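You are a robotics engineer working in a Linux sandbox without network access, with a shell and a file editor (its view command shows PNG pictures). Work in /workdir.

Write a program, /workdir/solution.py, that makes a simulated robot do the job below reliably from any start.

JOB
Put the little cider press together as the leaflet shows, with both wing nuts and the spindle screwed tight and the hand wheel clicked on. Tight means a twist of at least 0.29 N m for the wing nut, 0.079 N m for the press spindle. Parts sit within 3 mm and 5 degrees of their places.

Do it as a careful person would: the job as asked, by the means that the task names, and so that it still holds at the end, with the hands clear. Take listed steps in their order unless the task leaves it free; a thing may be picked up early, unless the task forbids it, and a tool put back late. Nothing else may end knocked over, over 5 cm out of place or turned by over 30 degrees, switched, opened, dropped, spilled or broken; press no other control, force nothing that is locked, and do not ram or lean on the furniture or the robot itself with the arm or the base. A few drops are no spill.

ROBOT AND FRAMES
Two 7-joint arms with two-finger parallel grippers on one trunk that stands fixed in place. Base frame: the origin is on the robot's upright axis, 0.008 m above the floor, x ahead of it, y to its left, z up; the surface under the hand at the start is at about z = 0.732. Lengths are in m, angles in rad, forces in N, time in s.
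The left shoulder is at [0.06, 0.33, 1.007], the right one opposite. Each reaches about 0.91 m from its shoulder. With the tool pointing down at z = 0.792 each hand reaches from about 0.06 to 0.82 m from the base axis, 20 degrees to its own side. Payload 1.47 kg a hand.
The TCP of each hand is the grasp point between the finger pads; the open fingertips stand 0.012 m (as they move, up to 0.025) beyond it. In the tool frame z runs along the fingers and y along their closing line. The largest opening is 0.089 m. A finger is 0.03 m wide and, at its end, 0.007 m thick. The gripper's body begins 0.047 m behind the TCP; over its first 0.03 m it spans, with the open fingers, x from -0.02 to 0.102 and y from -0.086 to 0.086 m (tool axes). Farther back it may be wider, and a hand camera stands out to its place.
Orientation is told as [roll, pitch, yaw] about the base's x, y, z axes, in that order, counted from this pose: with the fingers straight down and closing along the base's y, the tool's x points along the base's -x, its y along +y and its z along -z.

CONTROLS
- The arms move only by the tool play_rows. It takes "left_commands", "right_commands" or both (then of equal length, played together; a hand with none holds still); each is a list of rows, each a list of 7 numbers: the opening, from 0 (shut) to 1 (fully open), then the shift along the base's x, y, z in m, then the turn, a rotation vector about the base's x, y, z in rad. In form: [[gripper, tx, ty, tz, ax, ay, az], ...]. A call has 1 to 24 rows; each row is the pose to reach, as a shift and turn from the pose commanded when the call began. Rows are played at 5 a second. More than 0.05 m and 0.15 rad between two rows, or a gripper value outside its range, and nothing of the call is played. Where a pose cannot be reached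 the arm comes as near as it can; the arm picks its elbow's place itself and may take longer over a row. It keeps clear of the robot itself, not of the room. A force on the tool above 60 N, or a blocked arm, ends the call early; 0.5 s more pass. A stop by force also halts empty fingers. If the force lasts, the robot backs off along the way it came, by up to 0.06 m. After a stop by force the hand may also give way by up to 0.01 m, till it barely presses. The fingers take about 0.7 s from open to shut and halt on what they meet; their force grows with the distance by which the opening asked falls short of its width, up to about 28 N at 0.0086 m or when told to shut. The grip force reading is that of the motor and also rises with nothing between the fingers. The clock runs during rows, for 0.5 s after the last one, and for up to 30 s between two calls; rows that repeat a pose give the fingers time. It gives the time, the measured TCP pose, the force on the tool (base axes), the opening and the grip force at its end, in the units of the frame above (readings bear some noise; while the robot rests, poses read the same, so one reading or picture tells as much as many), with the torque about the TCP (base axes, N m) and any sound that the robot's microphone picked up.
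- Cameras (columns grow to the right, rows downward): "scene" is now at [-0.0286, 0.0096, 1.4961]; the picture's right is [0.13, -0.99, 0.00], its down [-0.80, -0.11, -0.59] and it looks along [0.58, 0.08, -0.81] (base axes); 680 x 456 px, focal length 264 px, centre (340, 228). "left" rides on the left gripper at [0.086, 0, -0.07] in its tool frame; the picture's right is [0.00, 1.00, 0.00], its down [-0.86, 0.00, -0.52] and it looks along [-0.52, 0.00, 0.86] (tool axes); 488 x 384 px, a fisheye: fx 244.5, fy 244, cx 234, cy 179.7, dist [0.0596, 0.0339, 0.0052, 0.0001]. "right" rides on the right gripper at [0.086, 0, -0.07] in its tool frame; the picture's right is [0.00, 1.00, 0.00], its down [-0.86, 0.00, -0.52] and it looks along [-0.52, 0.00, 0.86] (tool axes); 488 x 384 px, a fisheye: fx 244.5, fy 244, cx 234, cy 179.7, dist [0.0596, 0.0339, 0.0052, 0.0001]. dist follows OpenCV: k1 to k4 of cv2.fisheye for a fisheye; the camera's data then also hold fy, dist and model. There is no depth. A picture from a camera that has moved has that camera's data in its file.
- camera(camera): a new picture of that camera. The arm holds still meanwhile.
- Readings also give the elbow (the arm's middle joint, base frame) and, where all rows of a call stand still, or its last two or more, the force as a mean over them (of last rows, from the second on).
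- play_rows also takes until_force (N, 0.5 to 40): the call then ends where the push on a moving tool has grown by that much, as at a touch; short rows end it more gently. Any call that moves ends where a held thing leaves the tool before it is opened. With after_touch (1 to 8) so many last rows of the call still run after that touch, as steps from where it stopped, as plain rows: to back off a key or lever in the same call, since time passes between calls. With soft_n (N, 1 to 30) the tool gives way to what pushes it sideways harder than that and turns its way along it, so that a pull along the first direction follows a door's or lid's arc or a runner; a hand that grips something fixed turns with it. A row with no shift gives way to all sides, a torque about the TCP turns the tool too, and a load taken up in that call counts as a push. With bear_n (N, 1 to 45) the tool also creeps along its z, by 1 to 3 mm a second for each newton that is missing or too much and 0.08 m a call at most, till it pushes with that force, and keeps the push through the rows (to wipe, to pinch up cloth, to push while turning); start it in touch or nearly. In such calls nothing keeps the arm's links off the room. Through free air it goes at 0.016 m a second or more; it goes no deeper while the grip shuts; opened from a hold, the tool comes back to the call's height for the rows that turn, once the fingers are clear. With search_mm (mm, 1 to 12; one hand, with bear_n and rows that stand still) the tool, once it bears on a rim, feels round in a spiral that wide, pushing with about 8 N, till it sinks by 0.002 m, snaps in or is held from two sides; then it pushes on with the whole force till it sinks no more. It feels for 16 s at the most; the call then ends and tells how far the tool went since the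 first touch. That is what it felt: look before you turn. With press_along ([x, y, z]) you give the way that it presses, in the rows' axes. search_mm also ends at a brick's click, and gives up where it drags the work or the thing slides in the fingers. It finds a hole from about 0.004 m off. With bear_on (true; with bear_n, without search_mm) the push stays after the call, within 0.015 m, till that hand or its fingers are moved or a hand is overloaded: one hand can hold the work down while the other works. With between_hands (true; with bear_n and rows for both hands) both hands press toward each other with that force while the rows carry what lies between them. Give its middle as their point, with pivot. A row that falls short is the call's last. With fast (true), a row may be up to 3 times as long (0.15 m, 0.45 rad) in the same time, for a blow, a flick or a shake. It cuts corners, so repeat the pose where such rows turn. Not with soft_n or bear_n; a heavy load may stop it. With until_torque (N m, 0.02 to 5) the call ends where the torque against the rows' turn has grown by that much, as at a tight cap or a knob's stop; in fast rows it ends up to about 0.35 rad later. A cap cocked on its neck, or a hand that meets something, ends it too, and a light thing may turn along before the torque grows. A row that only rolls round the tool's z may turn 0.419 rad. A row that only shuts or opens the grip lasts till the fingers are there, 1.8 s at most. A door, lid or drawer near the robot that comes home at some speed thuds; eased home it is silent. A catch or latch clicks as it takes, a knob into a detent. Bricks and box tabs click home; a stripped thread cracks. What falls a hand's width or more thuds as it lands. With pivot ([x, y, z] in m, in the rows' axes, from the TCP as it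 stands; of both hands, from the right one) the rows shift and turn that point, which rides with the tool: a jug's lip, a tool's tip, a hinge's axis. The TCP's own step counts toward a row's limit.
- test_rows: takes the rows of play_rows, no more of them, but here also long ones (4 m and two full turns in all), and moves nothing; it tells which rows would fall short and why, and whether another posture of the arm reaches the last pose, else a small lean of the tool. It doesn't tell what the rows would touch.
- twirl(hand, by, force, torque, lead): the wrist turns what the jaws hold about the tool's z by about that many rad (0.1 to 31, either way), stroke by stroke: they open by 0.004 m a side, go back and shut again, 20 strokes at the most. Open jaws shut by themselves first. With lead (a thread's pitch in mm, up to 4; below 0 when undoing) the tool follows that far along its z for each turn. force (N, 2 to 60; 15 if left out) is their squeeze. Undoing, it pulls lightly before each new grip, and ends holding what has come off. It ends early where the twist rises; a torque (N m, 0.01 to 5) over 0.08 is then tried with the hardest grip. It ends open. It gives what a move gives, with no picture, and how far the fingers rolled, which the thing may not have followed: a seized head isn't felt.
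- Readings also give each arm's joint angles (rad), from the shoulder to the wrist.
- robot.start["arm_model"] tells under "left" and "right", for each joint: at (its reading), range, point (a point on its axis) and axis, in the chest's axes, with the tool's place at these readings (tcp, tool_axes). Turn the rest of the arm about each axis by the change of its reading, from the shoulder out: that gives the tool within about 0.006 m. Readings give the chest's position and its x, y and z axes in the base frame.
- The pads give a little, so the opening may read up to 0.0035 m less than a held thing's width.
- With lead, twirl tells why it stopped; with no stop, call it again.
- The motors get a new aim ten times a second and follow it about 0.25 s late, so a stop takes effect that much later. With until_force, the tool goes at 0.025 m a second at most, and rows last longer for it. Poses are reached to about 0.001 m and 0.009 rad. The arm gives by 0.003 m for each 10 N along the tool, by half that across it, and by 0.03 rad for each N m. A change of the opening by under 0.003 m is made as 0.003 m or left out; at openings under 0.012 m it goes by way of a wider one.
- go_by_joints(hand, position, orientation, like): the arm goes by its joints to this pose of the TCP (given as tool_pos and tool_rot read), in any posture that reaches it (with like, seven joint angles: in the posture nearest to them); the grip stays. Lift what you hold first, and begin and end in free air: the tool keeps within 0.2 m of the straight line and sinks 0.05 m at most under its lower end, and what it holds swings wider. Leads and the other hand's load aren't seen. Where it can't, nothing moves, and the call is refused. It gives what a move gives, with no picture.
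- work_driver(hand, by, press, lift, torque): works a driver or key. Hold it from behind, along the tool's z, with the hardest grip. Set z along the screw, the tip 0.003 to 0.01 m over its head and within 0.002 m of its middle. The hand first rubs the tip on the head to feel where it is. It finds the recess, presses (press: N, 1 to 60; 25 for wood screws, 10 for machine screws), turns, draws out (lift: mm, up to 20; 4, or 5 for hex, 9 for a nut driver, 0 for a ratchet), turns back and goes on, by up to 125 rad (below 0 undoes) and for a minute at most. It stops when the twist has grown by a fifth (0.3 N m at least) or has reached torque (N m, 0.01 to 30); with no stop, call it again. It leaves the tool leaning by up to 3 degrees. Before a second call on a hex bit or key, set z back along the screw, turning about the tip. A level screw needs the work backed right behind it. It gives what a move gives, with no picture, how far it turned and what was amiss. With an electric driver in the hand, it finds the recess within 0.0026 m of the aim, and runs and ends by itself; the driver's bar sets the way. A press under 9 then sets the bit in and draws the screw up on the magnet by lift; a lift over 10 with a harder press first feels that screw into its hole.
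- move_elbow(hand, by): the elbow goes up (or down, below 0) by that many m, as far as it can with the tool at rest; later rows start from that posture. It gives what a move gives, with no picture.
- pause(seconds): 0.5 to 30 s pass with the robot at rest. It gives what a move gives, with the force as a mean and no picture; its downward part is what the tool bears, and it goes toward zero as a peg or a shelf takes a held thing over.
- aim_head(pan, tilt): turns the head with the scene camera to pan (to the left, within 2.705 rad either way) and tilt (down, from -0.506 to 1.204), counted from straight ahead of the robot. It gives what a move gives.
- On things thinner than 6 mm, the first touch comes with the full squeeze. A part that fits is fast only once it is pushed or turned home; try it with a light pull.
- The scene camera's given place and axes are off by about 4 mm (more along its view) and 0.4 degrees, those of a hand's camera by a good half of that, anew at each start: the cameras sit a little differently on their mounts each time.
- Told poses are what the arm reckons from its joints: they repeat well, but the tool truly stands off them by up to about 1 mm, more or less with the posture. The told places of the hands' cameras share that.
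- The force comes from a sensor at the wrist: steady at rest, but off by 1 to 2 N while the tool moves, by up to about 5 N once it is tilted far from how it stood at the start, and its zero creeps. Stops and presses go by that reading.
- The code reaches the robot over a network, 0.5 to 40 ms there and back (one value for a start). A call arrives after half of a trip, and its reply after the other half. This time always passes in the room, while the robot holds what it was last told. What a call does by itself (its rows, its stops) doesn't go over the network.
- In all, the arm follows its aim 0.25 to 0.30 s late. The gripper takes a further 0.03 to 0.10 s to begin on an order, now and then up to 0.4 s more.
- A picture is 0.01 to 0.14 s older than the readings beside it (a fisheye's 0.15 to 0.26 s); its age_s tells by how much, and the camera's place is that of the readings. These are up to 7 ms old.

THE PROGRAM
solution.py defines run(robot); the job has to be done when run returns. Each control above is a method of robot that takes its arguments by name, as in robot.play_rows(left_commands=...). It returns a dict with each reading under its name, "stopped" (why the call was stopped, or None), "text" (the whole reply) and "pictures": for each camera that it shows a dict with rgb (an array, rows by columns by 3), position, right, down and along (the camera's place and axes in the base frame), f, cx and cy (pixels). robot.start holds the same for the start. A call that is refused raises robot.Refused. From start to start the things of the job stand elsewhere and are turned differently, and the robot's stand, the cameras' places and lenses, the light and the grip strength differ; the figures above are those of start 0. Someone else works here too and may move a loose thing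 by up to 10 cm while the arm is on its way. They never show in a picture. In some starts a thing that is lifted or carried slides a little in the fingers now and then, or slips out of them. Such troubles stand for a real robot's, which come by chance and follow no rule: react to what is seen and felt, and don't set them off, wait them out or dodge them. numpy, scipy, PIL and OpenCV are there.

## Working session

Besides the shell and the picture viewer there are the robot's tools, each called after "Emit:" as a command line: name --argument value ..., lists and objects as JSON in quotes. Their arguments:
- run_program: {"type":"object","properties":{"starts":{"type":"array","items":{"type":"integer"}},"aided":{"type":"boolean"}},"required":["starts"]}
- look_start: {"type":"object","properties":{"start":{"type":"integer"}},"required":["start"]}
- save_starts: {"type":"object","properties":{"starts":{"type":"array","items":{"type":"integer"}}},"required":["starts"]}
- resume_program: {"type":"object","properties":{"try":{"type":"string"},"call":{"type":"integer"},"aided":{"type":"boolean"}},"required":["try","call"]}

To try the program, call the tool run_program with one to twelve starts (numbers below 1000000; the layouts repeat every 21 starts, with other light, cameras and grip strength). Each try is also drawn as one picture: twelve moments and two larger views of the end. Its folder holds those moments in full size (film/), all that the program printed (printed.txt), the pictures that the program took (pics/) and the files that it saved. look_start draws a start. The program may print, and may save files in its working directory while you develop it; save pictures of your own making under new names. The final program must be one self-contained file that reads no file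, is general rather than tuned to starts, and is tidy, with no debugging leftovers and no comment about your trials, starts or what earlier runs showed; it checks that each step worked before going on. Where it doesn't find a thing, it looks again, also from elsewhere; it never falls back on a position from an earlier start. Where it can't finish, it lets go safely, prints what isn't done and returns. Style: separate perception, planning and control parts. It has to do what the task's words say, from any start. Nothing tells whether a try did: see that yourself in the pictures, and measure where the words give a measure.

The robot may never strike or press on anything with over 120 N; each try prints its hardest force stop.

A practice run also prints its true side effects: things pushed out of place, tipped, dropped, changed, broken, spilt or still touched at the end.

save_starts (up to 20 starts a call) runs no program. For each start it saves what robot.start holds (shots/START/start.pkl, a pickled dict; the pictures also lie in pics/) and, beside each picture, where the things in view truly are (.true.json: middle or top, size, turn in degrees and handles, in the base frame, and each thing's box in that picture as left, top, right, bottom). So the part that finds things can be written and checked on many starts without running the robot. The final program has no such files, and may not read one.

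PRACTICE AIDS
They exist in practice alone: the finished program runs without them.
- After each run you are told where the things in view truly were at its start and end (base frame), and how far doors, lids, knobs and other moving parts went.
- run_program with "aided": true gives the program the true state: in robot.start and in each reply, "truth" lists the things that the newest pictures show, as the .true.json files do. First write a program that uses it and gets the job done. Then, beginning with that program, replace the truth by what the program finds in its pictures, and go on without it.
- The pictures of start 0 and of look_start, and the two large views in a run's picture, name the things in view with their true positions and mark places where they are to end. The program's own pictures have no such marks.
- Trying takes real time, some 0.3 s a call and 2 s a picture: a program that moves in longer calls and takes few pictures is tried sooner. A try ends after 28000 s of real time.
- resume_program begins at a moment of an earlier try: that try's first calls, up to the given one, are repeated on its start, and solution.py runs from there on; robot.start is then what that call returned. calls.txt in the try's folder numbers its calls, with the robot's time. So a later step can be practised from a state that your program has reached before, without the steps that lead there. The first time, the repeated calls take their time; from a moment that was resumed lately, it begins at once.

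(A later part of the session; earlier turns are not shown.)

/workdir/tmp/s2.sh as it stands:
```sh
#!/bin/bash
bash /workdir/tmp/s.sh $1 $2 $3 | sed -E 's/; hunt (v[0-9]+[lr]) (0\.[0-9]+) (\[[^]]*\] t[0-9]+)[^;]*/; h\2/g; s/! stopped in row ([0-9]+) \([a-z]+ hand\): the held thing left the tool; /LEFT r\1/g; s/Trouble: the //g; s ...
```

```bash
cd /workdir && cat src/78_lookout.py src/70_control.py; bash tmp/s2.sh 043_start117 158 338 | cut -c1-200 | head -70; cat dev/dbg.py; cat tmp/x.py; cat tmp/x_drop.py
```

```text
AREA = (0.18, -0.62), (1.0, 0.8)
SURVEY = {"right": [(0.45, -0.36, 0.0), (0.68, -0.33, 0.0), (0.64, -0.1, 0.3), (0.42, -0.08, 0.3)],
          "left": [(0.45, 0.5, 0.0), (0.66, 0.36, 0.0), (0.45, 0.25, 0.0)]}


def other_side(side):
    return "left" if side == "right" else "right"


class Crew:
    """Both hands, one of them at work at a time, and the ways in which they look for things."""

    def __init__(self, robot):
        self.layout, readings = Layout(), dict(robot.start)
        self.hands = {side: Hand(robot, side, readings, self.layout) for side in ("left", "right")}
        self.working = self.hands["right"]

    def hand(self, side):
        """The hand of that side, with the other one out of its way."""
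        self.hands[other_side(side)].park()
        self.working = self.hands[side]
        return self.working

    def sides_for(self, position):
        return ("left", "right") if position[1] > 0 else ("right", "left")

    def look_at(self, target, distance, count):
        return self.hand(self.sides_for(target)[0]).look_at(target, distance, count)

    def overview(self):
        """Looks the whole table over; at first this also shows roughly how the cameras sit."""
        views = []
        for side, stations in SURVEY.items():
            hand, own = self.hand(side), []
            for goal in filter(hand.can_reach, (tool_pose((x, y, 1.02), PI + yaw, 0.54) for x, y, yaw in stations)):
                hand.travel(goal, FULL_OPENING)
                own.append(hand.look())
            correction = calibrate(own)[0] if own and self.layout.pan is None else np.eye(4)
            hand.correction = hand.correction @ correction
            views += [view.with_camera(view.frame @ correction) for view in own]
        return Overview(views, *AREA, 2 * MM)

    def survey(self):
        """Finds everything on the table for the first time."""
        layout, overview = self.layout, self.overview()
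        fit = find_pan(overview)
        if fit.support < 0.4:
            raise Trouble("the pan is not to be seen")
        layout.pan, layout.table = fit.frame, fit.frame[2, 3]
        layout.things = [Thing(KINDS["leaflet"], find_leaflet(overview, layout.pan))]
        for name in ("rack", "board", "hoop", "ram", "plate", "beam", "wheel", "spindle", "nut", "nut"):
            frame = search(overview, KINDS[name], layout.table, layout.vacancy())[0].frame
            layout.things.append(Thing(KINDS[name], frame, RACK if name == "rack" else None))
            if name == "rack":
                layout.things += [Thing(KINDS["stave"], frame @ pocket) for pocket in POCKETS]
        for thing in layout.things[1:]:
            thing.colour = colour_of(best_views(overview.views, thing.middle)[0], thing.shape, thing.frame)

    def take_stock(self):
        """Looks the table over again and follows whatever has moved."""
        layout, overview = self.layout, self.overview()
        layout.pan = find_press(overview, layout.press(), layout.pan).frame
        for thing in layout.things:
            if thing.name in PARTS + ("board",) and not thing.lost:
                views, shape = best_views(overview.views, thing.position), thing.shape.amid(thing.frame, layout.around(thing))
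                if fit_resting(views, thing.kind, thing.frame, shape=shape).support < 0.28:
                    thing.frame = search(overview, thing.kind, layout.table, layout.vacancy([thing]))[0].frame
                    thing.doubtful = True

    def examine(self, thing, point):
        """Looks from close by whether a missing part lies at the point in any way; returns the best fit there."""
        views = self.look_at(point, thing.kind.distance, 3)
        frame, score = self.layout.hunt(views, thing, point, 0.03)[0]
        fit = self.layout.fit_loose(views, thing, frame)
        fit.score = min(score, 1.3 * fit.support) - 0.06 * sum(norm(point - find) < 0.03 for find in thing.finds)
        return fit

    def search_for(self, thing):
        """Searches around a part's last place and then all over the table, the longer the less choosy."""
        examined, best = [], Fit(thing.frame, 0.0, 0)
        for number, centre in enumerate(search_points(self.layout, thing.middle)):
            with contextlib.suppress(Shortfall):
                for frame, score in self.layout.hunt(self.look_at(centre, 0.28, 3), thing, centre, 0.18):
                    middle = carry(frame, thing.shape.middle)
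                    if score > max(0.2, 0.7 * best.score) and all(norm(middle - other) > 0.04 for other in examined):
                        examined.append(middle)
                        best = max(best, self.examine(thing, middle), key=lambda fit: fit.score)
                    if best.score > 0.48 - 0.016 * number:
                        thing.finds.append(carry(best.frame, thing.shape.middle))
                        return best.frame
        thing.finds.clear()
        raise Trouble(f"the {thing.name} is not to be found")

    def locate(self, thing):
        """Makes sure of where a part is."""
        if thing.doubtful and not thing.lost:
            fit = self.layout.fit_loose(self.look_at(thing.middle, thing.kind.distance, 2), thing, thing.frame)
            if fit.support >= 0.3:
                thing.seen_at(fit.frame)
        if thing.doubtful or thing.lost:
            thing.lost = True
            thing.seen_at(self.search_for(thing))

    def gauge(self):
        """Finds exactly how both cameras sit and where the bare pan stands."""
        layout = self.layout
        for side in ("right", "left"):
            hand = self.hand(side)
            views = hand.look_at(layout.pan[:3, 3] + Z * RING_TOP, 0.25, 4, 3)
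            rough = fit_pose(views, PAN, layout.pan, [8 * MM, 8 * MM, MM, 0, 0, 0.06], (14, 10, 6, 4, 3)).frame
            correction = calibrate(views, rough)[0]
            views = [view.with_camera(view.frame @ correction) for view in views]
            fit = fit_pose(views, PAN, rough, [2 * MM, 2 * MM, 2 * MM, 0, 0, 0.02], (4, 3, 2, 1.5))
            if fit.support < 0.45:
                raise Surprise("the pan is not where it should be")
            hand.correction = hand.correction @ correction
            layout.pan, layout.table = fit.frame, fit.frame[2, 3]


# ======================================================================================
# Control
# ======================================================================================

ROLL_LIMIT = 2.95


class Arm:
    """One arm with its hand and camera."""

    def __init__(self, robot, side, readings):
        self.robot, self.side, self.readings = robot, side, readings
        self.kinematics = Kinematics(robot.start, side)
        self.asked = self.opening
        self.correction = np.eye(4)
        self.settled = False
        self.sounds = ""

    def _reading(self, name):
        return self.readings[f"{self.side}_{name}"]

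    @property
    def pose(self):
        axes = Rotation.from_euler("xyz", self._reading("tool_rot")).as_matrix() @ np.diag([-1.0, 1.0, -1.0])
        return pose(self._reading("tool_pos"), axes)

    @property
    def opening(self):
        return self._reading("grip_width")

    @property
    def joints(self):
        return np.array(self._reading("joint angles"))

    @property
    def roll(self):
        return self.joints[6]

    @property
    def roll_left(self):
        """How far the tool can still turn clockwise, as seen from behind."""
        return ROLL_LIMIT - self.kinematics.roll_sense * self.roll

    @property
    def force(self):
        return np.array(self._reading("wrist_force"))

    @property
    def torque(self):
        return np.array(self._reading("torque"))

    def call(self, control, **arguments):
        try:
            reply = getattr(self.robot, control)(**arguments)
        except self.robot.Refused as refusal:
            raise Trouble(f"{control} was refused: {refusal}") from refusal
        self.readings.update({name: value for name, value in reply.items() if name != "pictures"})
        self.sounds += str(reply.get("heard", ""))
        return reply

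    def play(self, poses, **options):
        """Runs through the poses and returns the last reply; a stop ends the run early."""
        grip = float(np.clip(self.asked / FULL_OPENING, 0, 1))
        reference = self.pose
        for first in range(0, len(poses), 24):
            chunk = poses[first:first + 24]
            rows = [[grip, *map(float, difference(reference, goal))] for goal in chunk]
            reply = self.call("play_rows", **{f"{self.side}_commands": rows}, **options)
            reference = chunk[-1]
            if reply["stopped"]:
                break
        self.settled = len(poses) > 1 and np.allclose(poses[-1], poses[-2]) and not reply["stopped"]
        return reply

    def move(self, goal, step=0.04, angle=0.13, **options):
        return self.play(straight(self.pose, goal, step, angle), **options)

    def twist(self, angle, sink=0.0, hold=0, **options):
        """Turns the tool clockwise about the upright while it sinks, then holds it for so many rows."""
        count = math.ceil(abs(angle) / 0.148)
        poses = [nudged(self.pose, np.array([0, 0, -sink, 0, 0, -angle]) * (i + 1) / count) for i in range(count)]
        return self.play(poses + poses[-1:] * hold, **options)

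    def rest(self, rows=2, **options):
        return self.play([self.pose] * rows, **options)

    def grip(self, opening):
        """Asks for an opening, waits for the fingers and returns the opening that they reached."""
        self.asked = opening
        self.rest(4)
        return self.opening

    def settle_at(self, goal, point=(0, 0, 0), tolerance=0.4 * MM):
        """Closes in on the goal until the given point of the tool is there as exactly as the arm allows."""
        for _ in range(3):
            miss = carry(goal, point) - carry(self.pose, point)
            if norm(miss * (1, 1, 0.5)) < tolerance and norm(difference(self.pose, goal)[3:]) < 0.012:
                break
            self.play(straight(self.pose, goal, 0.02) + [goal])

    def ease_off(self, unloaded):
        """Gives way to whatever pushes the tool sideways beyond the unloaded reading."""
        for _ in range(3):
            push = (self.force - unloaded) * (1, 1, 0)
            if norm(push) > 1.5:
                self.play([moved(self.pose, 0.3 * MM * unit(push) + 0.15 * MM * push)] * 3)

    def raise_elbow(self):
        """Swings the elbow back up, in steps so small that the tool hardly leaves its place."""
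        for _ in range(5):
            change = wrap(self.kinematics.postures([self.pose])[0][0] - self.joints)
            posture = self.joints + change * 0.6 / max(0.6, abs(change[2]))
            if abs(change[2]) < 0.2 or abs(posture[6]) > ROLL_LIMIT:
                break
            self.call("go_by_joints", hand=self.side, position=self._reading("tool_pos"),
                      orientation=self._reading("tool_rot"), like=posture.tolist())

    def look(self):
        if not self.settled:
            self.rest(2)
        picture = self.call("camera", camera=self.side)["pictures"][self.side]
        return View(picture, self.correction, self.pose, self.opening)



== #158 beam; h0.79; h0.81; v0167r 0.60 [535.3 -193.6 752.9]; #186 shut 17.8/17; #198 down [390 420 748.8]; v0201l 0.14 [397.3 422.6 736 ]; h0.81; h0.80; v0218l 0.67 [367.4 442 751.7]; #235 shut 17.8/
import pickle as _pk, time as _time, sys as _sys
np.set_printoptions(precision=1, suppress=True, linewidth=200)
_call, _look = Arm.call, Arm.look
_count = [0]; _t0 = _time.time(); _state = {}
def _dbg_call(self, control, **a):
    try: r = _call(self, control, **a)
    finally: _count[0] += 1
    notes = [l for l in r["text"].split("\n") if (l.split(":")[0] not in r or l.startswith(("stopped", "heard"))) and "joints allow" not in l and l != "taken" and "as much as was asked" not in l and not l.startswith("truth")]
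    for l in notes:
        if "push on the tool grew" not in l and "force grew" not in l and "torque grew" not in l and "it sank and bears" not in l: print(f"   #{_count[0]} {self.side[0]} !", l[:330])
    if control != "camera": _pk.dump((_count[0], self.side, control, a, self.pose, self.joints, self.force, self.torque, self.opening, r["stopped"], [l for l in r["text"].split("\n") if l.split(":")[0] not in r]), open("calls.pk", "ab"))
    if "search_mm" in a: print("   #%d search z %.1f" % (_count[0], self.pose[2, 3] * 1000))
    if r.get("truth"): _state["truth"] = r["truth"]
    return r
def _dbg_look(self):
    v = _look(self); v.tag = f"v{_count[0]:04d}{self.side[0]}"
    _pk.dump(dict(frame=v.frame, tool=v.tool, opening=v.opening, picture=v.picture, correction=self.correction, truth=_state.get("truth")), open(v.tag + ".pkl", "wb"))
    return v
_init = View.__init__
def _dbg_init(self, picture, *a, **k):
    _init(self, picture, *a, **k); self.picture = picture
View.__init__ = _dbg_init
Arm.call, Arm.look = _dbg_call, _dbg_look
def say(a, tag=""):
    print(f"#{_count[0]}", tag, "p", a.pose[:3, 3] * 1000, "F", a.force, "T", (a.torque*100).round(), "w %.1f" % (a.opening * 1000), "gf", a._reading("grip_force"))
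def show(tag, f):
    fr = getattr(f, "frame", f)
    print(tag, fr[:3, 3] * 1000, "x", (fr[:3, 0] * 1000).round(), "z", (fr[:3, 2] * 1000).round(), "" if fr is f else "sup %.2f n %d" % (f.support, f.count))
_depth = [0]
def _trace_fit(name, guess_at):
    inner = globals()[name]
    def outer(*a, **k):
        _depth[0] += 1
        try: f = inner(*a, **k)
        finally: _depth[0] -= 1
        if not _depth[0]:
            vs = a[0] if isinstance(a[0], list) else [a[0]] if isinstance(a[0], View) else []
            g = f[0] if isinstance(f, list) and f else f
            if isinstance(g, Fit):
                d = difference(a[guess_at], g.frame) if guess_at is not None else None
                print("  ", name, a[1].name if len(a) > 1 and isinstance(a[1], Kind) else "", *[getattr(v, "tag", "?") for v in vs], "sup %.2f n %d" % (g.support, g.count), "at", g.frame[:3, 3] * 1000,
                      *(["d", d[:3] * 1000, np.degrees(d[3:])] if d is not None else ["scores", [round(x.score, 2) for x in f]] if isinstance(f, list) else []))
                _pk.dump((name, [getattr(v, "tag", "?") for v in vs], a[1].name if len(a) > 1 and isinstance(a[1], Kind) else None, a[guess_at] if guess_at is not None else None, g.frame, g.support), open("fits.pk", "ab"))
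        return f
    globals()[name] = outer
for _n, _g in (("fit_pose", 2), ("fit_resting", 2), ("fit_closely", 2), ("fit_held", 2), ("fit_swung", 2), ("fit_press", 2), ("fit_seated", 2), ("fit_screw", 2), ("find_press", 2), ("search", None), ("find_pan", None)):
    _trace_fit(_n, _g)
def _trace(cls, name, after):
    inner = getattr(cls, name)
    def outer(self, *a, **k):
        r = inner(self, *a, **k); after(self, a, k, r); return r
    setattr(cls, name, outer)
_trace(Hand, "lower", lambda h, a, k, r: print("   #%d lower %.0fN left %.1f dxy" % (_count[0], a[1], r * 1000), (h.pose[:2, 3] - a[0][:2, 3]) * 1000, "F", h.force))
_trace(Arm, "grip", lambda h, a, k, r: (a[0] == 0 or .039 < a[0] < .0425) and not _state.get("screwing") and print("   #%d shut %.1f F" % (_count[0], r * 1000), h.force, "tilt %.0f" % np.degrees(angle_between(h.pose[:3, 2], -Z))))
_screw, _twist = Hand.screw_tight, Arm.twist
def _dbg_screw(self, *a):
    _state["screwing"] = log = []
    log.append("")
    try: return _screw(self, *a)
    finally: print("   twists", *log, "tilt %.1f" % np.degrees(angle_between(self.pose[:3, 2], -Z))); _state["screwing"] = None
def _dbg_twist(self, angle, *a, **k):
    r = _twist(self, angle, *a, **k); _state.get("screwing", []).append(("S" if angle > .1 else "") + "%.0f" % (self.torque[2] * 100)); return r
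Hand.screw_tight, Arm.twist = _dbg_screw, _dbg_twist
_fs = Layout.follow_staves
def _dbg_fs(self, views):
    _depth[0] += 1
    try: _fs(self, views)
    finally: _depth[0] -= 1
    print("   leans", *["%d:%.0f" % (SLOTS.index(p.seat.frame) if False else round((np.degrees(heading(p.seat.frame[:3, 3])) - 15) / 30) % 12, np.degrees(difference(np.eye(4), inverse(p.seat.frame) @ p.frame)[4]) if False else np.degrees(p.frame[:3, 2] @ p.seat.frame[:3, 0])) for p in self.mounted if p.name == "stave"], "| true", _true_leans())
Layout.follow_staves = _dbg_fs
def _true_parts():
    T = _state.get("truth") or []; t = [t for t in T if t["name"] == "press pan"]
    if not t: return []
    t = t[0]; a = np.radians(t["yaw"]); P = flat(np.array([*t["centre"][:2], t["foot_top_z"][0]]) + 0.0115 * bearing(a + PI / 2), a)
    return [(t["name"].split()[-1], carry(inverse(P), t["centre"]) * 1000, t.get("tilt")) for t in T if t["name"] != "press pan"]
def _true_leans():
    return [(round((np.degrees(heading(c)) - 15) / 30) % 12, round(norm(c[:2]), 1), tilt) for n, c, tilt in _true_parts() if n == "stave" and norm(c[:2]) < 125 and tilt >= 2]
_trace(Hand, "enclose", lambda h, a, k, r: print("   #%d enclosed" % _count[0]))
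_trace(Arm, "raise_elbow", lambda h, a, k, r: print("   #%d elbow %s %.2f" % (_count[0], h.side[0], h.joints[2])))
_trace(Arm, "ease_off", lambda h, a, k, r: norm((h.force - a[0])[:2]) > 1 and print("   #%d eased" % _count[0], h.force - a[0]))
_hunt = Layout.hunt
def _dbg_hunt(self, views, thing, centre, radius):
    F = _hunt(self, views, thing, centre, radius); tags = [getattr(v, "tag", "?") for v in views]
    _pk.dump((tags, (centre[:2] - radius, centre[:2] + radius), thing.name, thing.colour, [self.table, self.pan, [(t.name, t.frame) for t in self.mounted], [(t.name, t.frame) for t in self.things if t is not thing and not t.lost]]), open("finds.pk", "ab"))
    _pk.dump(("hunt", tags, thing.name, None, *F[0]), open("fits.pk", "ab"))
    print("   hunt", thing.name, tags[0], *["%.2f %s t%.0f" % (s, (carry(f, thing.shape.middle) * 1000).round(), np.degrees(angle_between(f[:3, 2], Z))) for f, s in F[:1 if radius < .1 else 3]])
    return F
Layout.hunt = _dbg_hunt
_trace(Hand, "set_down", lambda h, a, k, r: print("   #%d set down at" % _count[0], a[0][:3, 3] * 1000))
_calibrate = calibrate
def calibrate(*a):
    c, s = _calibrate(*a); print("   calibrate", difference(np.eye(4), c) * 1000, "%.2f" % s); return c, s
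if "Job" in globals():
    _steps = Job.steps
    def _dbg_steps(self):
        for label, step in _steps(self):
            if any(w in label for w in globals().get("SKIP", ())): continue
            def wrapped(label=label, step=step):
                if "upright" in label: return step()
                h = self.hands["left"]; print("== #%d %s t=%.0f real=%.0f" % (_count[0], label, h.readings.get("time", 0), _time.time() - _t0), flush=True)
                _pk.dump(dict(layout=[self.layout.table, self.layout.pan, [(t.name, t.frame) for t in self.layout.mounted], [(t.name, t.frame, t.doubtful, t.lost) for t in self.layout.things]],
                              hands={s: (h.correction, h.asked) for s, h in self.hands.items()}, readings={k: v for k, v in h.readings.items() if k != "pictures"}, label=label, start={k: h.robot.start[k] for k in ("arm_model", "chest position", "chest axes")}), open("state%04d.pk" % _count[0], "wb"))
                return step()
            yield label, wrapped
    Job.steps = _dbg_steps
    _run = run
    def run(robot):
        _run(robot); _final(robot)
def _final(robot):
    if _state.get("truth"):
        _state["truth"] = robot.camera(camera="scene")["truth"]
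        print("FINAL", _true_leans(), sum(n == "stave" and abs(norm(c[:2]) - 66) < 3 for n, c, _ in _true_parts()), *[f"{n} {c} {t}" for n, c, t in _true_parts() if n != "stave"])
    print("." * 2250)
def run(robot):
    job = Job(robot); steps = list(job.steps()); k = int(abs(robot.start["right_tool_pos"][0]) * 1e4 + robot.start["pictures"]["scene"]["rgb"].sum()) % 4
    def flip(name):
        thing = job.layout.named(name)[0]; print("== #%d flip %s" % (_count[0], name)); job.turn_over(thing); job.locate(thing)
    for label, step in steps:
        if any(w in label for w in ("stave", "hoop")) or "nut" in label and k % 2: continue
        if label == "mounting the wheel": job.persist(lambda: flip("wheel"), 2)
        if not job.persist(step, 2): print("FAILED", label); break
    job.recover(None)
    job.persist(lambda: flip("hoop"), 2)
    job.persist(job.withdraw); _final(robot)
import random as _random
_rng = _random.Random()
_travel = Hand.travel
_plan = {"drop": None}
def _drop_travel(self, goal, opening=None):
    if self.load is not None and _plan["drop"] is not None:
        share, _plan["drop"] = _plan["drop"], None
        path = self.route(goal); way = np.array([norm((p - goal)[:2, 3]) for p in path]); k = max(1, int(np.argmax(way <= (1 - share) * way[0])))
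        if k > 6: self.follow(path[:k - 5] + [path[k - 6]]); path = path[k - 5:]; k = 5
        ref = self.pose; wide = min(1, (self.held_width + 0.01) / FULL_OPENING)
        rows = [[0 if i < k - 1 else wide, *map(float, difference(ref, p))] for i, p in enumerate(path[:k + 1])]
        r = self.call("play_rows", **{f"{self.side}_commands": rows}); self.asked = wide * FULL_OPENING
        thing, self.load = self.load, None
        thing.frame, thing.lost = self.pose @ thing.frame, True
        self.layout.things.append(thing); print("   DROP %.2f at" % share, thing.position * 1000)
        raise Trouble(f"the {thing.name} has slipped out of the fingers")
    return _travel(self, goal, opening)
Hand.travel = _drop_travel
def run(robot):
    _rng.seed(int(abs(robot.start["right_tool_pos"][0]) * 1e4 + robot.start["pictures"]["scene"]["rgb"].sum()))
    job = Job(robot); steps = list(job.steps())
    for label, step in steps:
        if label.startswith("mounting") and _rng.random() < DROPS.get(label.split()[-1], 0): _plan["drop"] = _rng.uniform(0.05, 1)
        if STOP in label: break
        if not job.persist(step, 7): print("FAILED", label); break
    job.persist(job.withdraw); _final(robot)
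```

```bash
cd /workdir && bash tmp/s2.sh 043_start117 100 338 | cut -c1-1800; grep -n "BEAM" src/30_models.py; cat tmp/s2.sh; cat dev/resume.py
```

```text
== #106 ram; v0112r 0.65 [714.4 -107.3 736 ]; #124 shut 25.5/11
== #144 beam; v0146r 0.72 [550 -190 737]; #155 shut 30.1/0; #157  thud; #157 r LEFT r7;beam has slipped.
== #158 beam; h0.79; h0.81; v0167r 0.60 [535.3 -193.6 752.9]; #186 shut 17.8/17; #198 down [390 420 748.8]; v0201l 0.14 [397.3 422.6 736 ]; h0.81; h0.80; v0218l 0.67 [367.4 442 751.7]; #235 shut 17.8/17; #243 down [420 450 748.3]; v0247l 0.15 [416.4 454.5 736.7]; h0.82; h0.82; v0260l 0.67 [444.5 431.1 750.9]; #275 shut 17.8/43; #284 down [450 -330 748.3]; v0293r 0.19 [451.4 -330.3 736.4]; h0.76; h0.79; v0321r 0.68 [440.3 -321.6 751.7]; #337 l ! stopped in row 2 (left hand): the arm was blocked (forearm on something outside); ;fingers met something on their way to the beam.;FAILED mounting the beam
94:    shape = Shape(4 * MM).prism(rectangle(0.24, BEAM_WIDTH), 0, BEAM_HEIGHT)
96:    shape.circle(0.0063, BEAM_HEIGHT)
97:    return shape.circle(0.0048, BEAM_HEIGHT, -POST_OFFSET).circle(0.0048, BEAM_HEIGHT, POST_OFFSET)
122:BEAM_WIDTH, BEAM_HEIGHT = 0.030, 0.017
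128:PAN, NUT, SPINDLE, BEAM, BOARD = pan_shape(), nut_shape(), spindle_shape(), beam_shape(), board_shape()
#!/bin/bash
bash /workdir/tmp/s.sh $1 $2 $3 | sed -E 's/; hunt (v[0-9]+[lr]) (0\.[0-9]+) (\[[^]]*\] t[0-9]+)[^;]*/; h\2/g; s/! stopped in row ([0-9]+) \([a-z]+ hand\): the held thing left the tool; /LEFT r\1/g; s/Trouble: the //g; s/ out of the fingers//g; s/mounting the //; s/ (l|r) ! heard:/ /g; s/set down at/down/g; s/close (v[0-9]+[lr]) sup/\1/g; s/ tilt /\//g'
def restore(robot, path):
    s = _pk.load(open('/workdir/' + path, 'rb')); st = int(path.split('start')[1].split('/')[0]) % 21
    base = _pk.load(open('/workdir/shots/%d/start.pkl' % min(st, 19), 'rb'))
    robot.start = {**base, **s.get('start', {})}; job = Job(robot); L = job.layout
    L.table, L.pan = s['layout'][:2]
    def mk(n, f, *flags):
        t = Thing(KINDS[n], f, RACK if n == 'rack' else None)
        if flags: t.doubtful, t.lost = flags
        return t
    L.mounted = [mk(*t) for t in s['layout'][2]]; L.things = [mk(*t) for t in s['layout'][3]]
    for p in L.mounted: p.seat = min((s for s in SEATS if s.name == p.name), key=lambda s: norm(s.frame[:3, 3] - p.position))
    for side, h in job.hands.items(): h.correction, h.asked = s['hands'][side]
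    job.hands['left'].call('pause', seconds=.5)
    return job
def go_on(robot, path, stop=None):
    job = restore(robot, path); steps = list(job.steps()); label = _pk.load(open('/workdir/' + path, 'rb'))['label']
    n = len(job.layout.mounted); i = 0
    while n: n -= steps[i][0].startswith('mounting'); i += 1
    while steps[i][0] != label: i += 1
    for l, s in steps[i:]:
        if stop and stop in l: break
        if not job.persist(s): print('Not done', l); break
    job.persist(job.withdraw); _final(robot)
```

```bash
cd /workdir && awk '/== #158/,/#240/' runs/043_start117/printed.txt | cut -c1-220 | head -40
```

```text
== #158 mounting the beam t=355 real=322
   hunt beam v0161r 0.79 [ 543. -193.  751.] t91 0.61 [ 541. -179.  748.] t88 0.52 [ 539. -156.  753.] t90
   #172 elbow r -0.00
   hunt beam v0167r 0.81 [ 544. -193.  751.] t88
   fit_closely beam v0167r v0170r v0175r sup 0.60 n 658 at [ 535.3 -193.6  752.9] d [-0.1 -0.1  1.9] [-0.7  3.6  0.3]
   #178 elbow l 0.02
   fit_resting beam v0183l sup 0.47 n 120 at [ 535.2 -192.6  753.8] d [-0.1  1.1  0.9] [-0.6 -0.3  0. ]
   #185 lower 5N left 0.1 dxy [ 0.2 -0.3] F [ 0.1 -0.1  0.1]
   #186 shut 17.8 F [ 0.2 -0.2  0.2] tilt 17
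   #189 elbow l 0.07
   fit_held  v0194l sup 0.71 n 67 at [-12.    8.5  23.1] d [-0.4 -0.3  1.6] [-0.   0.2 -0.2]
   #195 lower 4N left 8.0 dxy [-0.7  0.6] F [-0.9  0.3 -2. ]
   #196 lower 6N left 5.4 dxy [-0.7 -0.1] F [-0.9  0.4 -1.8]
   #198 set down at [390.  420.  748.8]
   fit_closely beam v0201l v0203l sup 0.14 n 504 at [397.3 422.6 736. ] d [ 3.3  6.8 -0.2] [ 0.   0.  -0.6]
   #206 elbow l -0.03
   #210 elbow l 0.02
   #214 elbow l 0.00
   hunt beam v0208l 0.81 [373. 437. 751.] t88 0.59 [359. 423. 748.] t82 0.58 [355. 416. 749.] t94
   #220 elbow l -0.09
   #225 elbow l 0.07
   hunt beam v0218l 0.80 [374. 437. 751.] t89
   fit_closely beam v0218l v0223l v0228l sup 0.67 n 588 at [367.4 442.  751.7] d [ 0.  -0.3  0.4] [0.9 0.6 0.2]
   fit_resting beam v0232l sup 0.42 n 106 at [367.  442.3 753.5] d [-0.4  0.3  1.8] [ 0.4 -0.7 -0.1]
   #234 lower 5N left -0.2 dxy [-0.1  0.1] F [ 0.1 -0.1 -0.2]
   #235 shut 17.8 F [ 0.  -0.2 -0.1] tilt 17
   fit_held  v0240l sup 0.73 n 86 at [10.6 -8.5 19.8] d [-0.5 -0.  -0.7] [-0.  -1.2 -0.3]
   #241 lower 4N left 2.7 dxy [0.2 0.2] F [-0.2 -0.3 -3.2]
   #243 set down at [420.  450.  748.3]
   #244 elbow l -0.14
   fit_closely beam v0247l v0249l sup 0.15 n 440 at [416.4 454.5 736.7] d [1.1 0.5 0.9] [0.  0.  0.9]
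   hunt beam v0251l 0.82 [439. 436. 750.] t86 0.62 [423. 418. 748.] t94 0.53 [413. 404. 749.] t93
   #258 elbow l -0.03
   hunt beam v0260l 0.82 [437. 437. 750.] t88
   fit_closely beam v0260l v0263l v0266l sup 0.67 n 588 at [444.5 431.1 750.9] d [ 0.4 -0.5  1.2] [-1.4 -1.   0.2]
   fit_resting beam v0272r sup 0.50 n 96 at [443.8 430.8 751.2] d [-0.7 -0.3  0.3] [ 0.1 -0.2  0.1]
   #274 lower 5N left -0.7 dxy [ 0.3 -0.2] F [ 0.3  0.3 -0.4]
   #275 shut 17.8 F [ 0.3  0.2 -0.5] tilt 43
   fit_held  v0281r sup 0.73 n 57 at [-12.1   8.3  20.7] d [-0.2 -0.  -1.6] [ 0.  -0.3 -0.1]
   #282 lower 4N left 1.9 dxy [0.6 0. ] F [ 0.4  0.2 -4. ]
```

```bash
cd /workdir && cat src/64_layout.py; sed -n 1,200p src/45_fit.py | grep -n "def \|\"\"\"" ; grep -n "HOOP\|SPINDLE\|def spindle_shape" -A0 src/30_models.py; sed -n '/def spindle_shape/,/^$/p;/def hoop_shape/,/^$/p' src/30_models.py; grep -n "class Trouble" -A12 src/*.py | head -20
```

```text
class Layout:
    """What is known of the table: the pan, the parts mounted on it, and everything else."""

    def __init__(self):
        self.table = 0.742
        self.pan = None
        self.mounted = []
        self.things = []

    def named(self, name):
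        return [thing for thing in self.things if thing.name == name]

    def leaning_staves(self):
        return [part for part in self.mounted if part.name == "stave" and part.tilt > 0.038]

    def press(self, without=()):
        """The shape of the pan with all that is mounted on it."""
        shape = Shape().join(PAN)
        for part in self.mounted:
            if part not in without:
                shape.join(part.shape, part.frame, edges=part.name not in ("nut", "plate"))
        return shape

    def follow_pan(self, views, newcomer=None):
        """Refits the pan in the pictures; a newcomer is the shape and pose of a part that hides some of it."""
        guess, shape = raised(self.pan, self.table - self.pan[2, 3]), self.press()
        if newcomer is not None:
            shape.join(newcomer[0], inverse(guess) @ newcomer[1], edges=False)
        fit = fit_press(views, shape, guess)
        if fit.support < 0.25:
            raise Surprise("the pan is not where it was")
        self.pan = fit.frame

    def follow_screw(self, views, part, foot):
        """Refits a nut or the spindle over its foot on the beam, and the pan, which may have turned along with it."""
        shape = self.press()
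        if fit_press(views, shape, self.pan).support < 0.35:
            self.pan = best_of(fit_press(views, shape, self.pan @ foot @ turn(Z, -angle) @ inverse(foot))
                               for angle in np.arange(0, 0.4, 0.03)).frame
        self.follow_pan(views)
        fit = fit_screw(views, part.shape, self.pan @ foot)
        if fit.support < 0.3:
            raise Surprise(f"the {part.name} is not where it was")
        part.frame = inverse(self.pan) @ fit.frame

    def follow_staves(self, views):
        """Finds how each mounted stave leans, if the pictures show it."""
        for stave in self.mounted:
            if stave.name == "stave":
                fit = self.fit_in_seat(views, stave, self.pan @ stave.seat.frame)
                if fit.support > 0.3 and fit.count > 50:
                    self.note_mounted(stave, fit.frame)

    def fit_in_seat(self, views, part, home, *others):
        surroundings = Shape().join(self.press([part]), self.pan, edges=False)
        return fit_seated(views, part.shape, home, surroundings, [*others, *(home @ way for way in part.seat.faults)])

    def note_mounted(self, part, frame):
        """Notes a part as standing in its seat; its height there is better known than pictures tell it."""
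        frame = inverse(self.pan) @ (frame if part.name == "stave" else aligned(frame, Z))
        part.frame = raised(frame, part.seat.frame[2, 3] - frame[2, 3])
        if part in self.things:
            self.things.remove(part)
            self.mounted.append(part)

    def placed(self, without=(), press=True):
        placed = [(thing.shape, thing.frame) for thing in self.things if thing not in without and not thing.lost]
        if press and self.pan is not None:
            placed.append((self.press(), self.pan))
        return placed

    def relief(self, without=(), press=True):
        """The height map; while the pan is not found, anything as high as its posts may stand anywhere."""
        return Relief(self.table + (POST_TOP if self.pan is None else 0), self.placed(without, press))

    def around(self, thing, point=None):
        """The thing's neighbours, or those it would have at a point, as a shape that may hide a part of it."""
        shape, point = Shape(), thing.position if point is None else point
        for other, frame in self.placed([thing]):
            if norm(frame[:2, 3] - point[:2]) < 0.2:
                shape.join(other, frame, edges=False)
        return shape

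    def fit_loose(self, views, thing, guess):
        return fit_closely(views, thing.kind, guess, self.table, self.around(thing, guess[:3, 3]))

    def hunt(self, views, thing, centre, radius):
        """The likeliest poses of a missing part around a point, with their scores; nothing stays on the leaflet."""
        known, fellows = Shape(), Shape()
        for shape, frame in self.placed([thing], press=False) + [(PAN, self.pan)] + [
                (part.shape, self.pan @ part.frame) for part in self.mounted]:
            known.join(shape, frame)
            if shape is thing.shape:
                fellows.join(shape, frame)
        barred = [(leaflet.shape, raised(leaflet.frame, 1.0)) for leaflet in self.named("leaflet")]
        return Hunt(views, thing, known, fellows, Relief(self.table, self.placed([thing]) + barred)).run(centre, radius)

    def vacancy(self, without=()):
        """A test whether a thing's middle can be at a point, clear of all that is known and higher than the board."""
        relief = self.relief(without)
        small = [thing.middle for thing in self.things if thing.kind.tint and thing not in without and not thing.lost]
        return lambda point: (relief.room([shift(*point[:2], self.table + 0.012)], np.zeros((1, 3)))[0] >= 0
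                              and all(norm(point[:2] - middle[:2]) > 0.015 for middle in small))


2:    """The edges of one shape as they were found in one picture."""
4:    def __init__(self, view, shape, frame, camera, reach, own_hand=False):
13:    def misses(self, frame, camera):
17:def adjust(views, shapes, arrange, spread, reaches, own_hand=()):
18:    """Finds the unknowns that lay the shapes' edges onto those in the pictures.
23:    """
32:        def misses(values):
51:    """A pose found in pictures, with the share of the model's edges that the pictures confirm."""
53:    def __init__(self, frame, support, count):
58:def fit_pose(views, shape, guess, spread, reaches=(6, 4, 3, 2, 1.5), about=None):
59:    """Refines a pose; spread says how far it may shift along and turn about a frame's axes, by default its own."""
63:    def arrange(twist):
73:def calibrate(views, pan=None):
74:    """Finds how a hand camera really sits, from pictures of the open fingers and, if given, of the pan."""
75:    def arrange(values):
86:def spindle_shape():
--
120:HOOP_RADIUS, HOOP_INSIDE, HOOP_HEIGHT = 0.0765, 0.062, 0.020
--
128:PAN, NUT, SPINDLE, BEAM, BOARD = pan_shape(), nut_shape(), spindle_shape(), beam_shape(), board_shape()
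--
134:HOOP = Shape(4 * MM).tube(HOOP_INSIDE, HOOP_RADIUS, 0, HOOP_HEIGHT)
def spindle_shape():
    """Origin under the collar, z toward the peg that takes the wheel."""
    shape = Shape(1.6 * MM).cylinder(COLLAR_RADIUS, 0, COLLAR_HEIGHT)
    shape.cylinder(0.0044, COLLAR_HEIGHT, PEG_TOP, foot=False)
    return shape.cylinder(0.0047, -THREAD_LENGTH, 0, top=False)

src/10_geometry.py:24:class Trouble(Exception):
src/10_geometry.py-25-    """A step did not work out; whoever catches it may try again."""
src/10_geometry.py-26-
src/10_geometry.py-27-
src/10_geometry.py-28-class Shortfall(Trouble):
src/10_geometry.py-29-    """The trouble that an arm does not get to where it should go."""
src/10_geometry.py-30-
src/10_geometry.py-31-
src/10_geometry.py-32-class Surprise(Trouble):
src/10_geometry.py-33-    """A trouble which suggests that things no longer stand as they were seen."""
src/10_geometry.py-34-
src/10_geometry.py-35-
src/10_geometry.py-36-# ======================================================================================
```

```bash
cd /workdir && sed -n '/^def fit_resting/,$p' src/50_search.py
```

```text
def fit_resting(views, kind, guess, slack=5 * MM, reaches=(5, 4, 3, 2, 1.5), shape=None):
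    """Refines the pose of a thing at rest; a small part, or one that is not upright, may also be propped up."""
    radius = np.linalg.norm(outline_from_above(kind)[0], axis=1).max()
    spread = [slack, slack, 0.5 * MM, 0, 0, slack / radius if kind.period else 0]
    if kind.tint or angle_between(guess[:3, 2], Z) > 0.03:
        spread = [slack, slack, 0.7 * slack, 25 * slack, 25 * slack, slack / radius]
    return fit_pose(views, shape or kind.shape, guess, spread, reaches, pose(carry(guess, kind.shape.middle)))


def best_of(fits):
    return max(fits, key=lambda fit: fit.support)


def fit_closely(views, kind, guess, floor, surroundings):
    """Fits a thing in close pictures, trying the ways in which a small part may be propped up."""
    for _ in range(2):
        guesses = [guess]
        if kind.tint:
            level = flat((*guess[:2, 3], floor), heading((guess @ inverse(kind.rest))[:3, 0])) @ kind.rest
            guesses += [raised(level @ twin @ slant, lift)
                        for twin in kind.twins for slant in kind.slants for lift in (0, BOARD_HEIGHT)]
        rough = [fit_resting(views, kind, frame, reaches=(9, 6, 4, 3)) for frame in guesses]
        rough.sort(key=lambda fit: -fit.support)
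        best = best_of(fit_resting(views, kind, fit.frame, 3 * MM, (3, 2, 2, 1.5)) for fit in rough[:4])
        guess, change = best.frame, norm(best.frame[:2, 3] - guess[:2, 3])
        if change < 3 * MM and best.support > 0.45:
            break
    return fit_resting(views, kind, guess, 2 * MM, (2, 1.5), kind.shape.amid(guess, surroundings))


def search(overview, kind, floor, vacant=lambda point: True, count=1):
    """Finds things of a kind at places that are vacant; returns their fits, the most convincing first."""
    found = []
    spots = (spot for spot in overview.spots(kind, floor) if vacant(carry(spot[1], kind.shape.middle)))
    for score, guess in itertools.islice(spots, 2 + count):
        views = best_views(overview.views, guess[:3, 3])
        fit = best_of(fit_resting(views, kind, guess @ twin) for twin in kind.twins)
        fit.score = score + fit.support
        found.append(fit)
    return sorted(found, key=lambda fit: -fit.score)


def find_pan(overview):
    """Finds the bare pan, and with it the height of the table."""
    kind = KINDS["pan"]
    floor = max((0.726, 0.734, 0.742, 0.75, 0.758), key=lambda height: overview.spots(kind, height)[0][0])
    guess = search(overview, kind, floor)[0].frame
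    return fit_pose(best_views(overview.views, guess[:3, 3], 4), PAN, guess, [3 * MM, 3 * MM, 5 * MM, 0, 0, 0.02])


def find_leaflet(overview, pan):
    """Finds the leaflet behind the pan by its lower edge, where white paper rises from the darker table."""
    floor, near = pan[2, 3], round((pan[0, 3] - overview.corner[0]) / overview.cell)
    blue, half = overview.maps(round(floor + 0.004, 4))[1][..., 2], round(0.26 / overview.cell)
    cells = (np.indices((2 * half + 1, 2 * half + 1)).transpose(1, 2, 0) - half) * overview.cell
    spots = []
    for yaw in np.arange(-0.5, 0.51, 0.025):
        ahead, aside = np.moveaxis(cells @ rotation(Z * yaw)[:2, :2], 2, 0)
        paper = (ahead > 0) & (ahead < 0.012) & (np.abs(aside) < 0.21)
        table = (np.abs(ahead) < 0.012) & (np.abs(aside) < 0.25) & ~paper
        scores = cv2.filter2D(blue, -1, paper / paper.sum() - table / table.sum())
        scores[:near] = 0
        peak = np.array(np.unravel_index(scores.argmax(), scores.shape))
        spots.append((scores.max(), flat((*(overview.corner + peak * overview.cell), floor), yaw)))
    return max(spots, key=lambda spot: spot[0])[1]


def fit_held(view, shape, hold, slack=2 * MM):
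    """Finds how a part sits between the pads; the fit's frame is its pose in the tool's axes.

    A part that is held by its rim may also sag.
    """
    pads, overhang = view.tool @ shift(z=fingertip(view.opening) - 0.01), abs(carry(hold, shape.middle)[1])
    spread = [slack, 0.3 * MM + 0.004 * overhang, slack, 0.004 + 0.3 * overhang, 20 * slack, 5 * slack]
    fit = fit_pose([view], shape, view.tool @ hold, spread, (8, 6, 4, 3, 2, 1.5), pads)
    fit.frame = inverse(view.tool) @ fit.frame
    return fit


def fit_swung(view, shape, hold):
    """Finds how a part sits that may have swung far about the line between the places where the pads touch it.

    A pose in which little of the part is in sight counts for less.
    """
    skin = carry(hold, shape.skin)
    reach = np.linalg.norm(skin[:, ::2] - (0, fingertip(view.opening) - 0.01), axis=1)
    pivot = pose(skin[np.argsort(0.05 * reach + np.abs(np.abs(skin[:, 1]) - view.opening / 2))[:12]].mean(0))
    fits = [fit_held(view, shape, pivot @ turn(Y, angle) @ inverse(pivot) @ hold, 4 * MM)
            for angle in np.arange(-1.2, 1.3, 0.15)]
    return best_of(Fit(fit.frame, fit.support * min(1, fit.count / 70), fit.count) for fit in fits)


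def fit_press(views, shape, guess):
    spread = [2 * MM, 2 * MM, 0.7 * MM, 0, 0, 0.02]
    return best_of(fit_pose(views, shape, guess, spread, (*first, 4, 3, 2, 1.5)) for first in ((), (12, 9, 6)))


def fit_seated(views, shape, guess, surroundings, faults=()):
    """Finds how a part stands on the pan: about as guessed, unless one of the faulty poses fits clearly better."""
    spread = [MM, MM, 2 * MM, 0.015, 0.015, 0.03]
    fits = [fit_pose(views, shape.amid(frame, surroundings), frame, spread, (5, 4, 3, 2, 1.5))
            for frame in (guess, *faults)]
    return max(fits, key=lambda fit: fit.support + 0.04 * (fit is fits[0]))


def fit_screw(views, shape, home):
    """Finds how a nut or the spindle stands over its home on the beam, however far it is screwed down."""
    return best_of(fit_seated(views, shape, raised(home, height) @ around, Shape())
                   for height in (0, 4 * MM, 8 * MM) for around in turns(16 if shape is NUT else 1, PI))


def is_seated(fit, home, seat):
    miss = fit.frame[:3, 3] - home[:3, 3]
    return (fit.support > 0.3 and norm(miss[:2]) < seat.aside and abs(miss[2]) < seat.high
            and angle_between(fit.frame[:3, 2], Z) < seat.tilt)


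def find_press(overview, shape, last):
    """Finds the pan again with what is mounted on it, taking it to have turned by less than a right angle."""
    guesses = [last]
    for _, spot in overview.spots(KINDS["pan"], last[2, 3])[:2]:
        swing = [wrap(heading((spot @ twin)[:3, 0]) - heading(last[:3, 0]), PI) for twin in KINDS["pan"].twins]
        guesses += [pose(spot[:3, 3], (last @ turn(Z, angle))[:3, :3]) for angle in swing]
    spread = [5 * MM, 5 * MM, 0.5 * MM, 0, 0, 0.05]
    return best_of(fit_pose(best_views(overview.views, guess[:3, 3]), shape, guess, spread) for guess in guesses)
```

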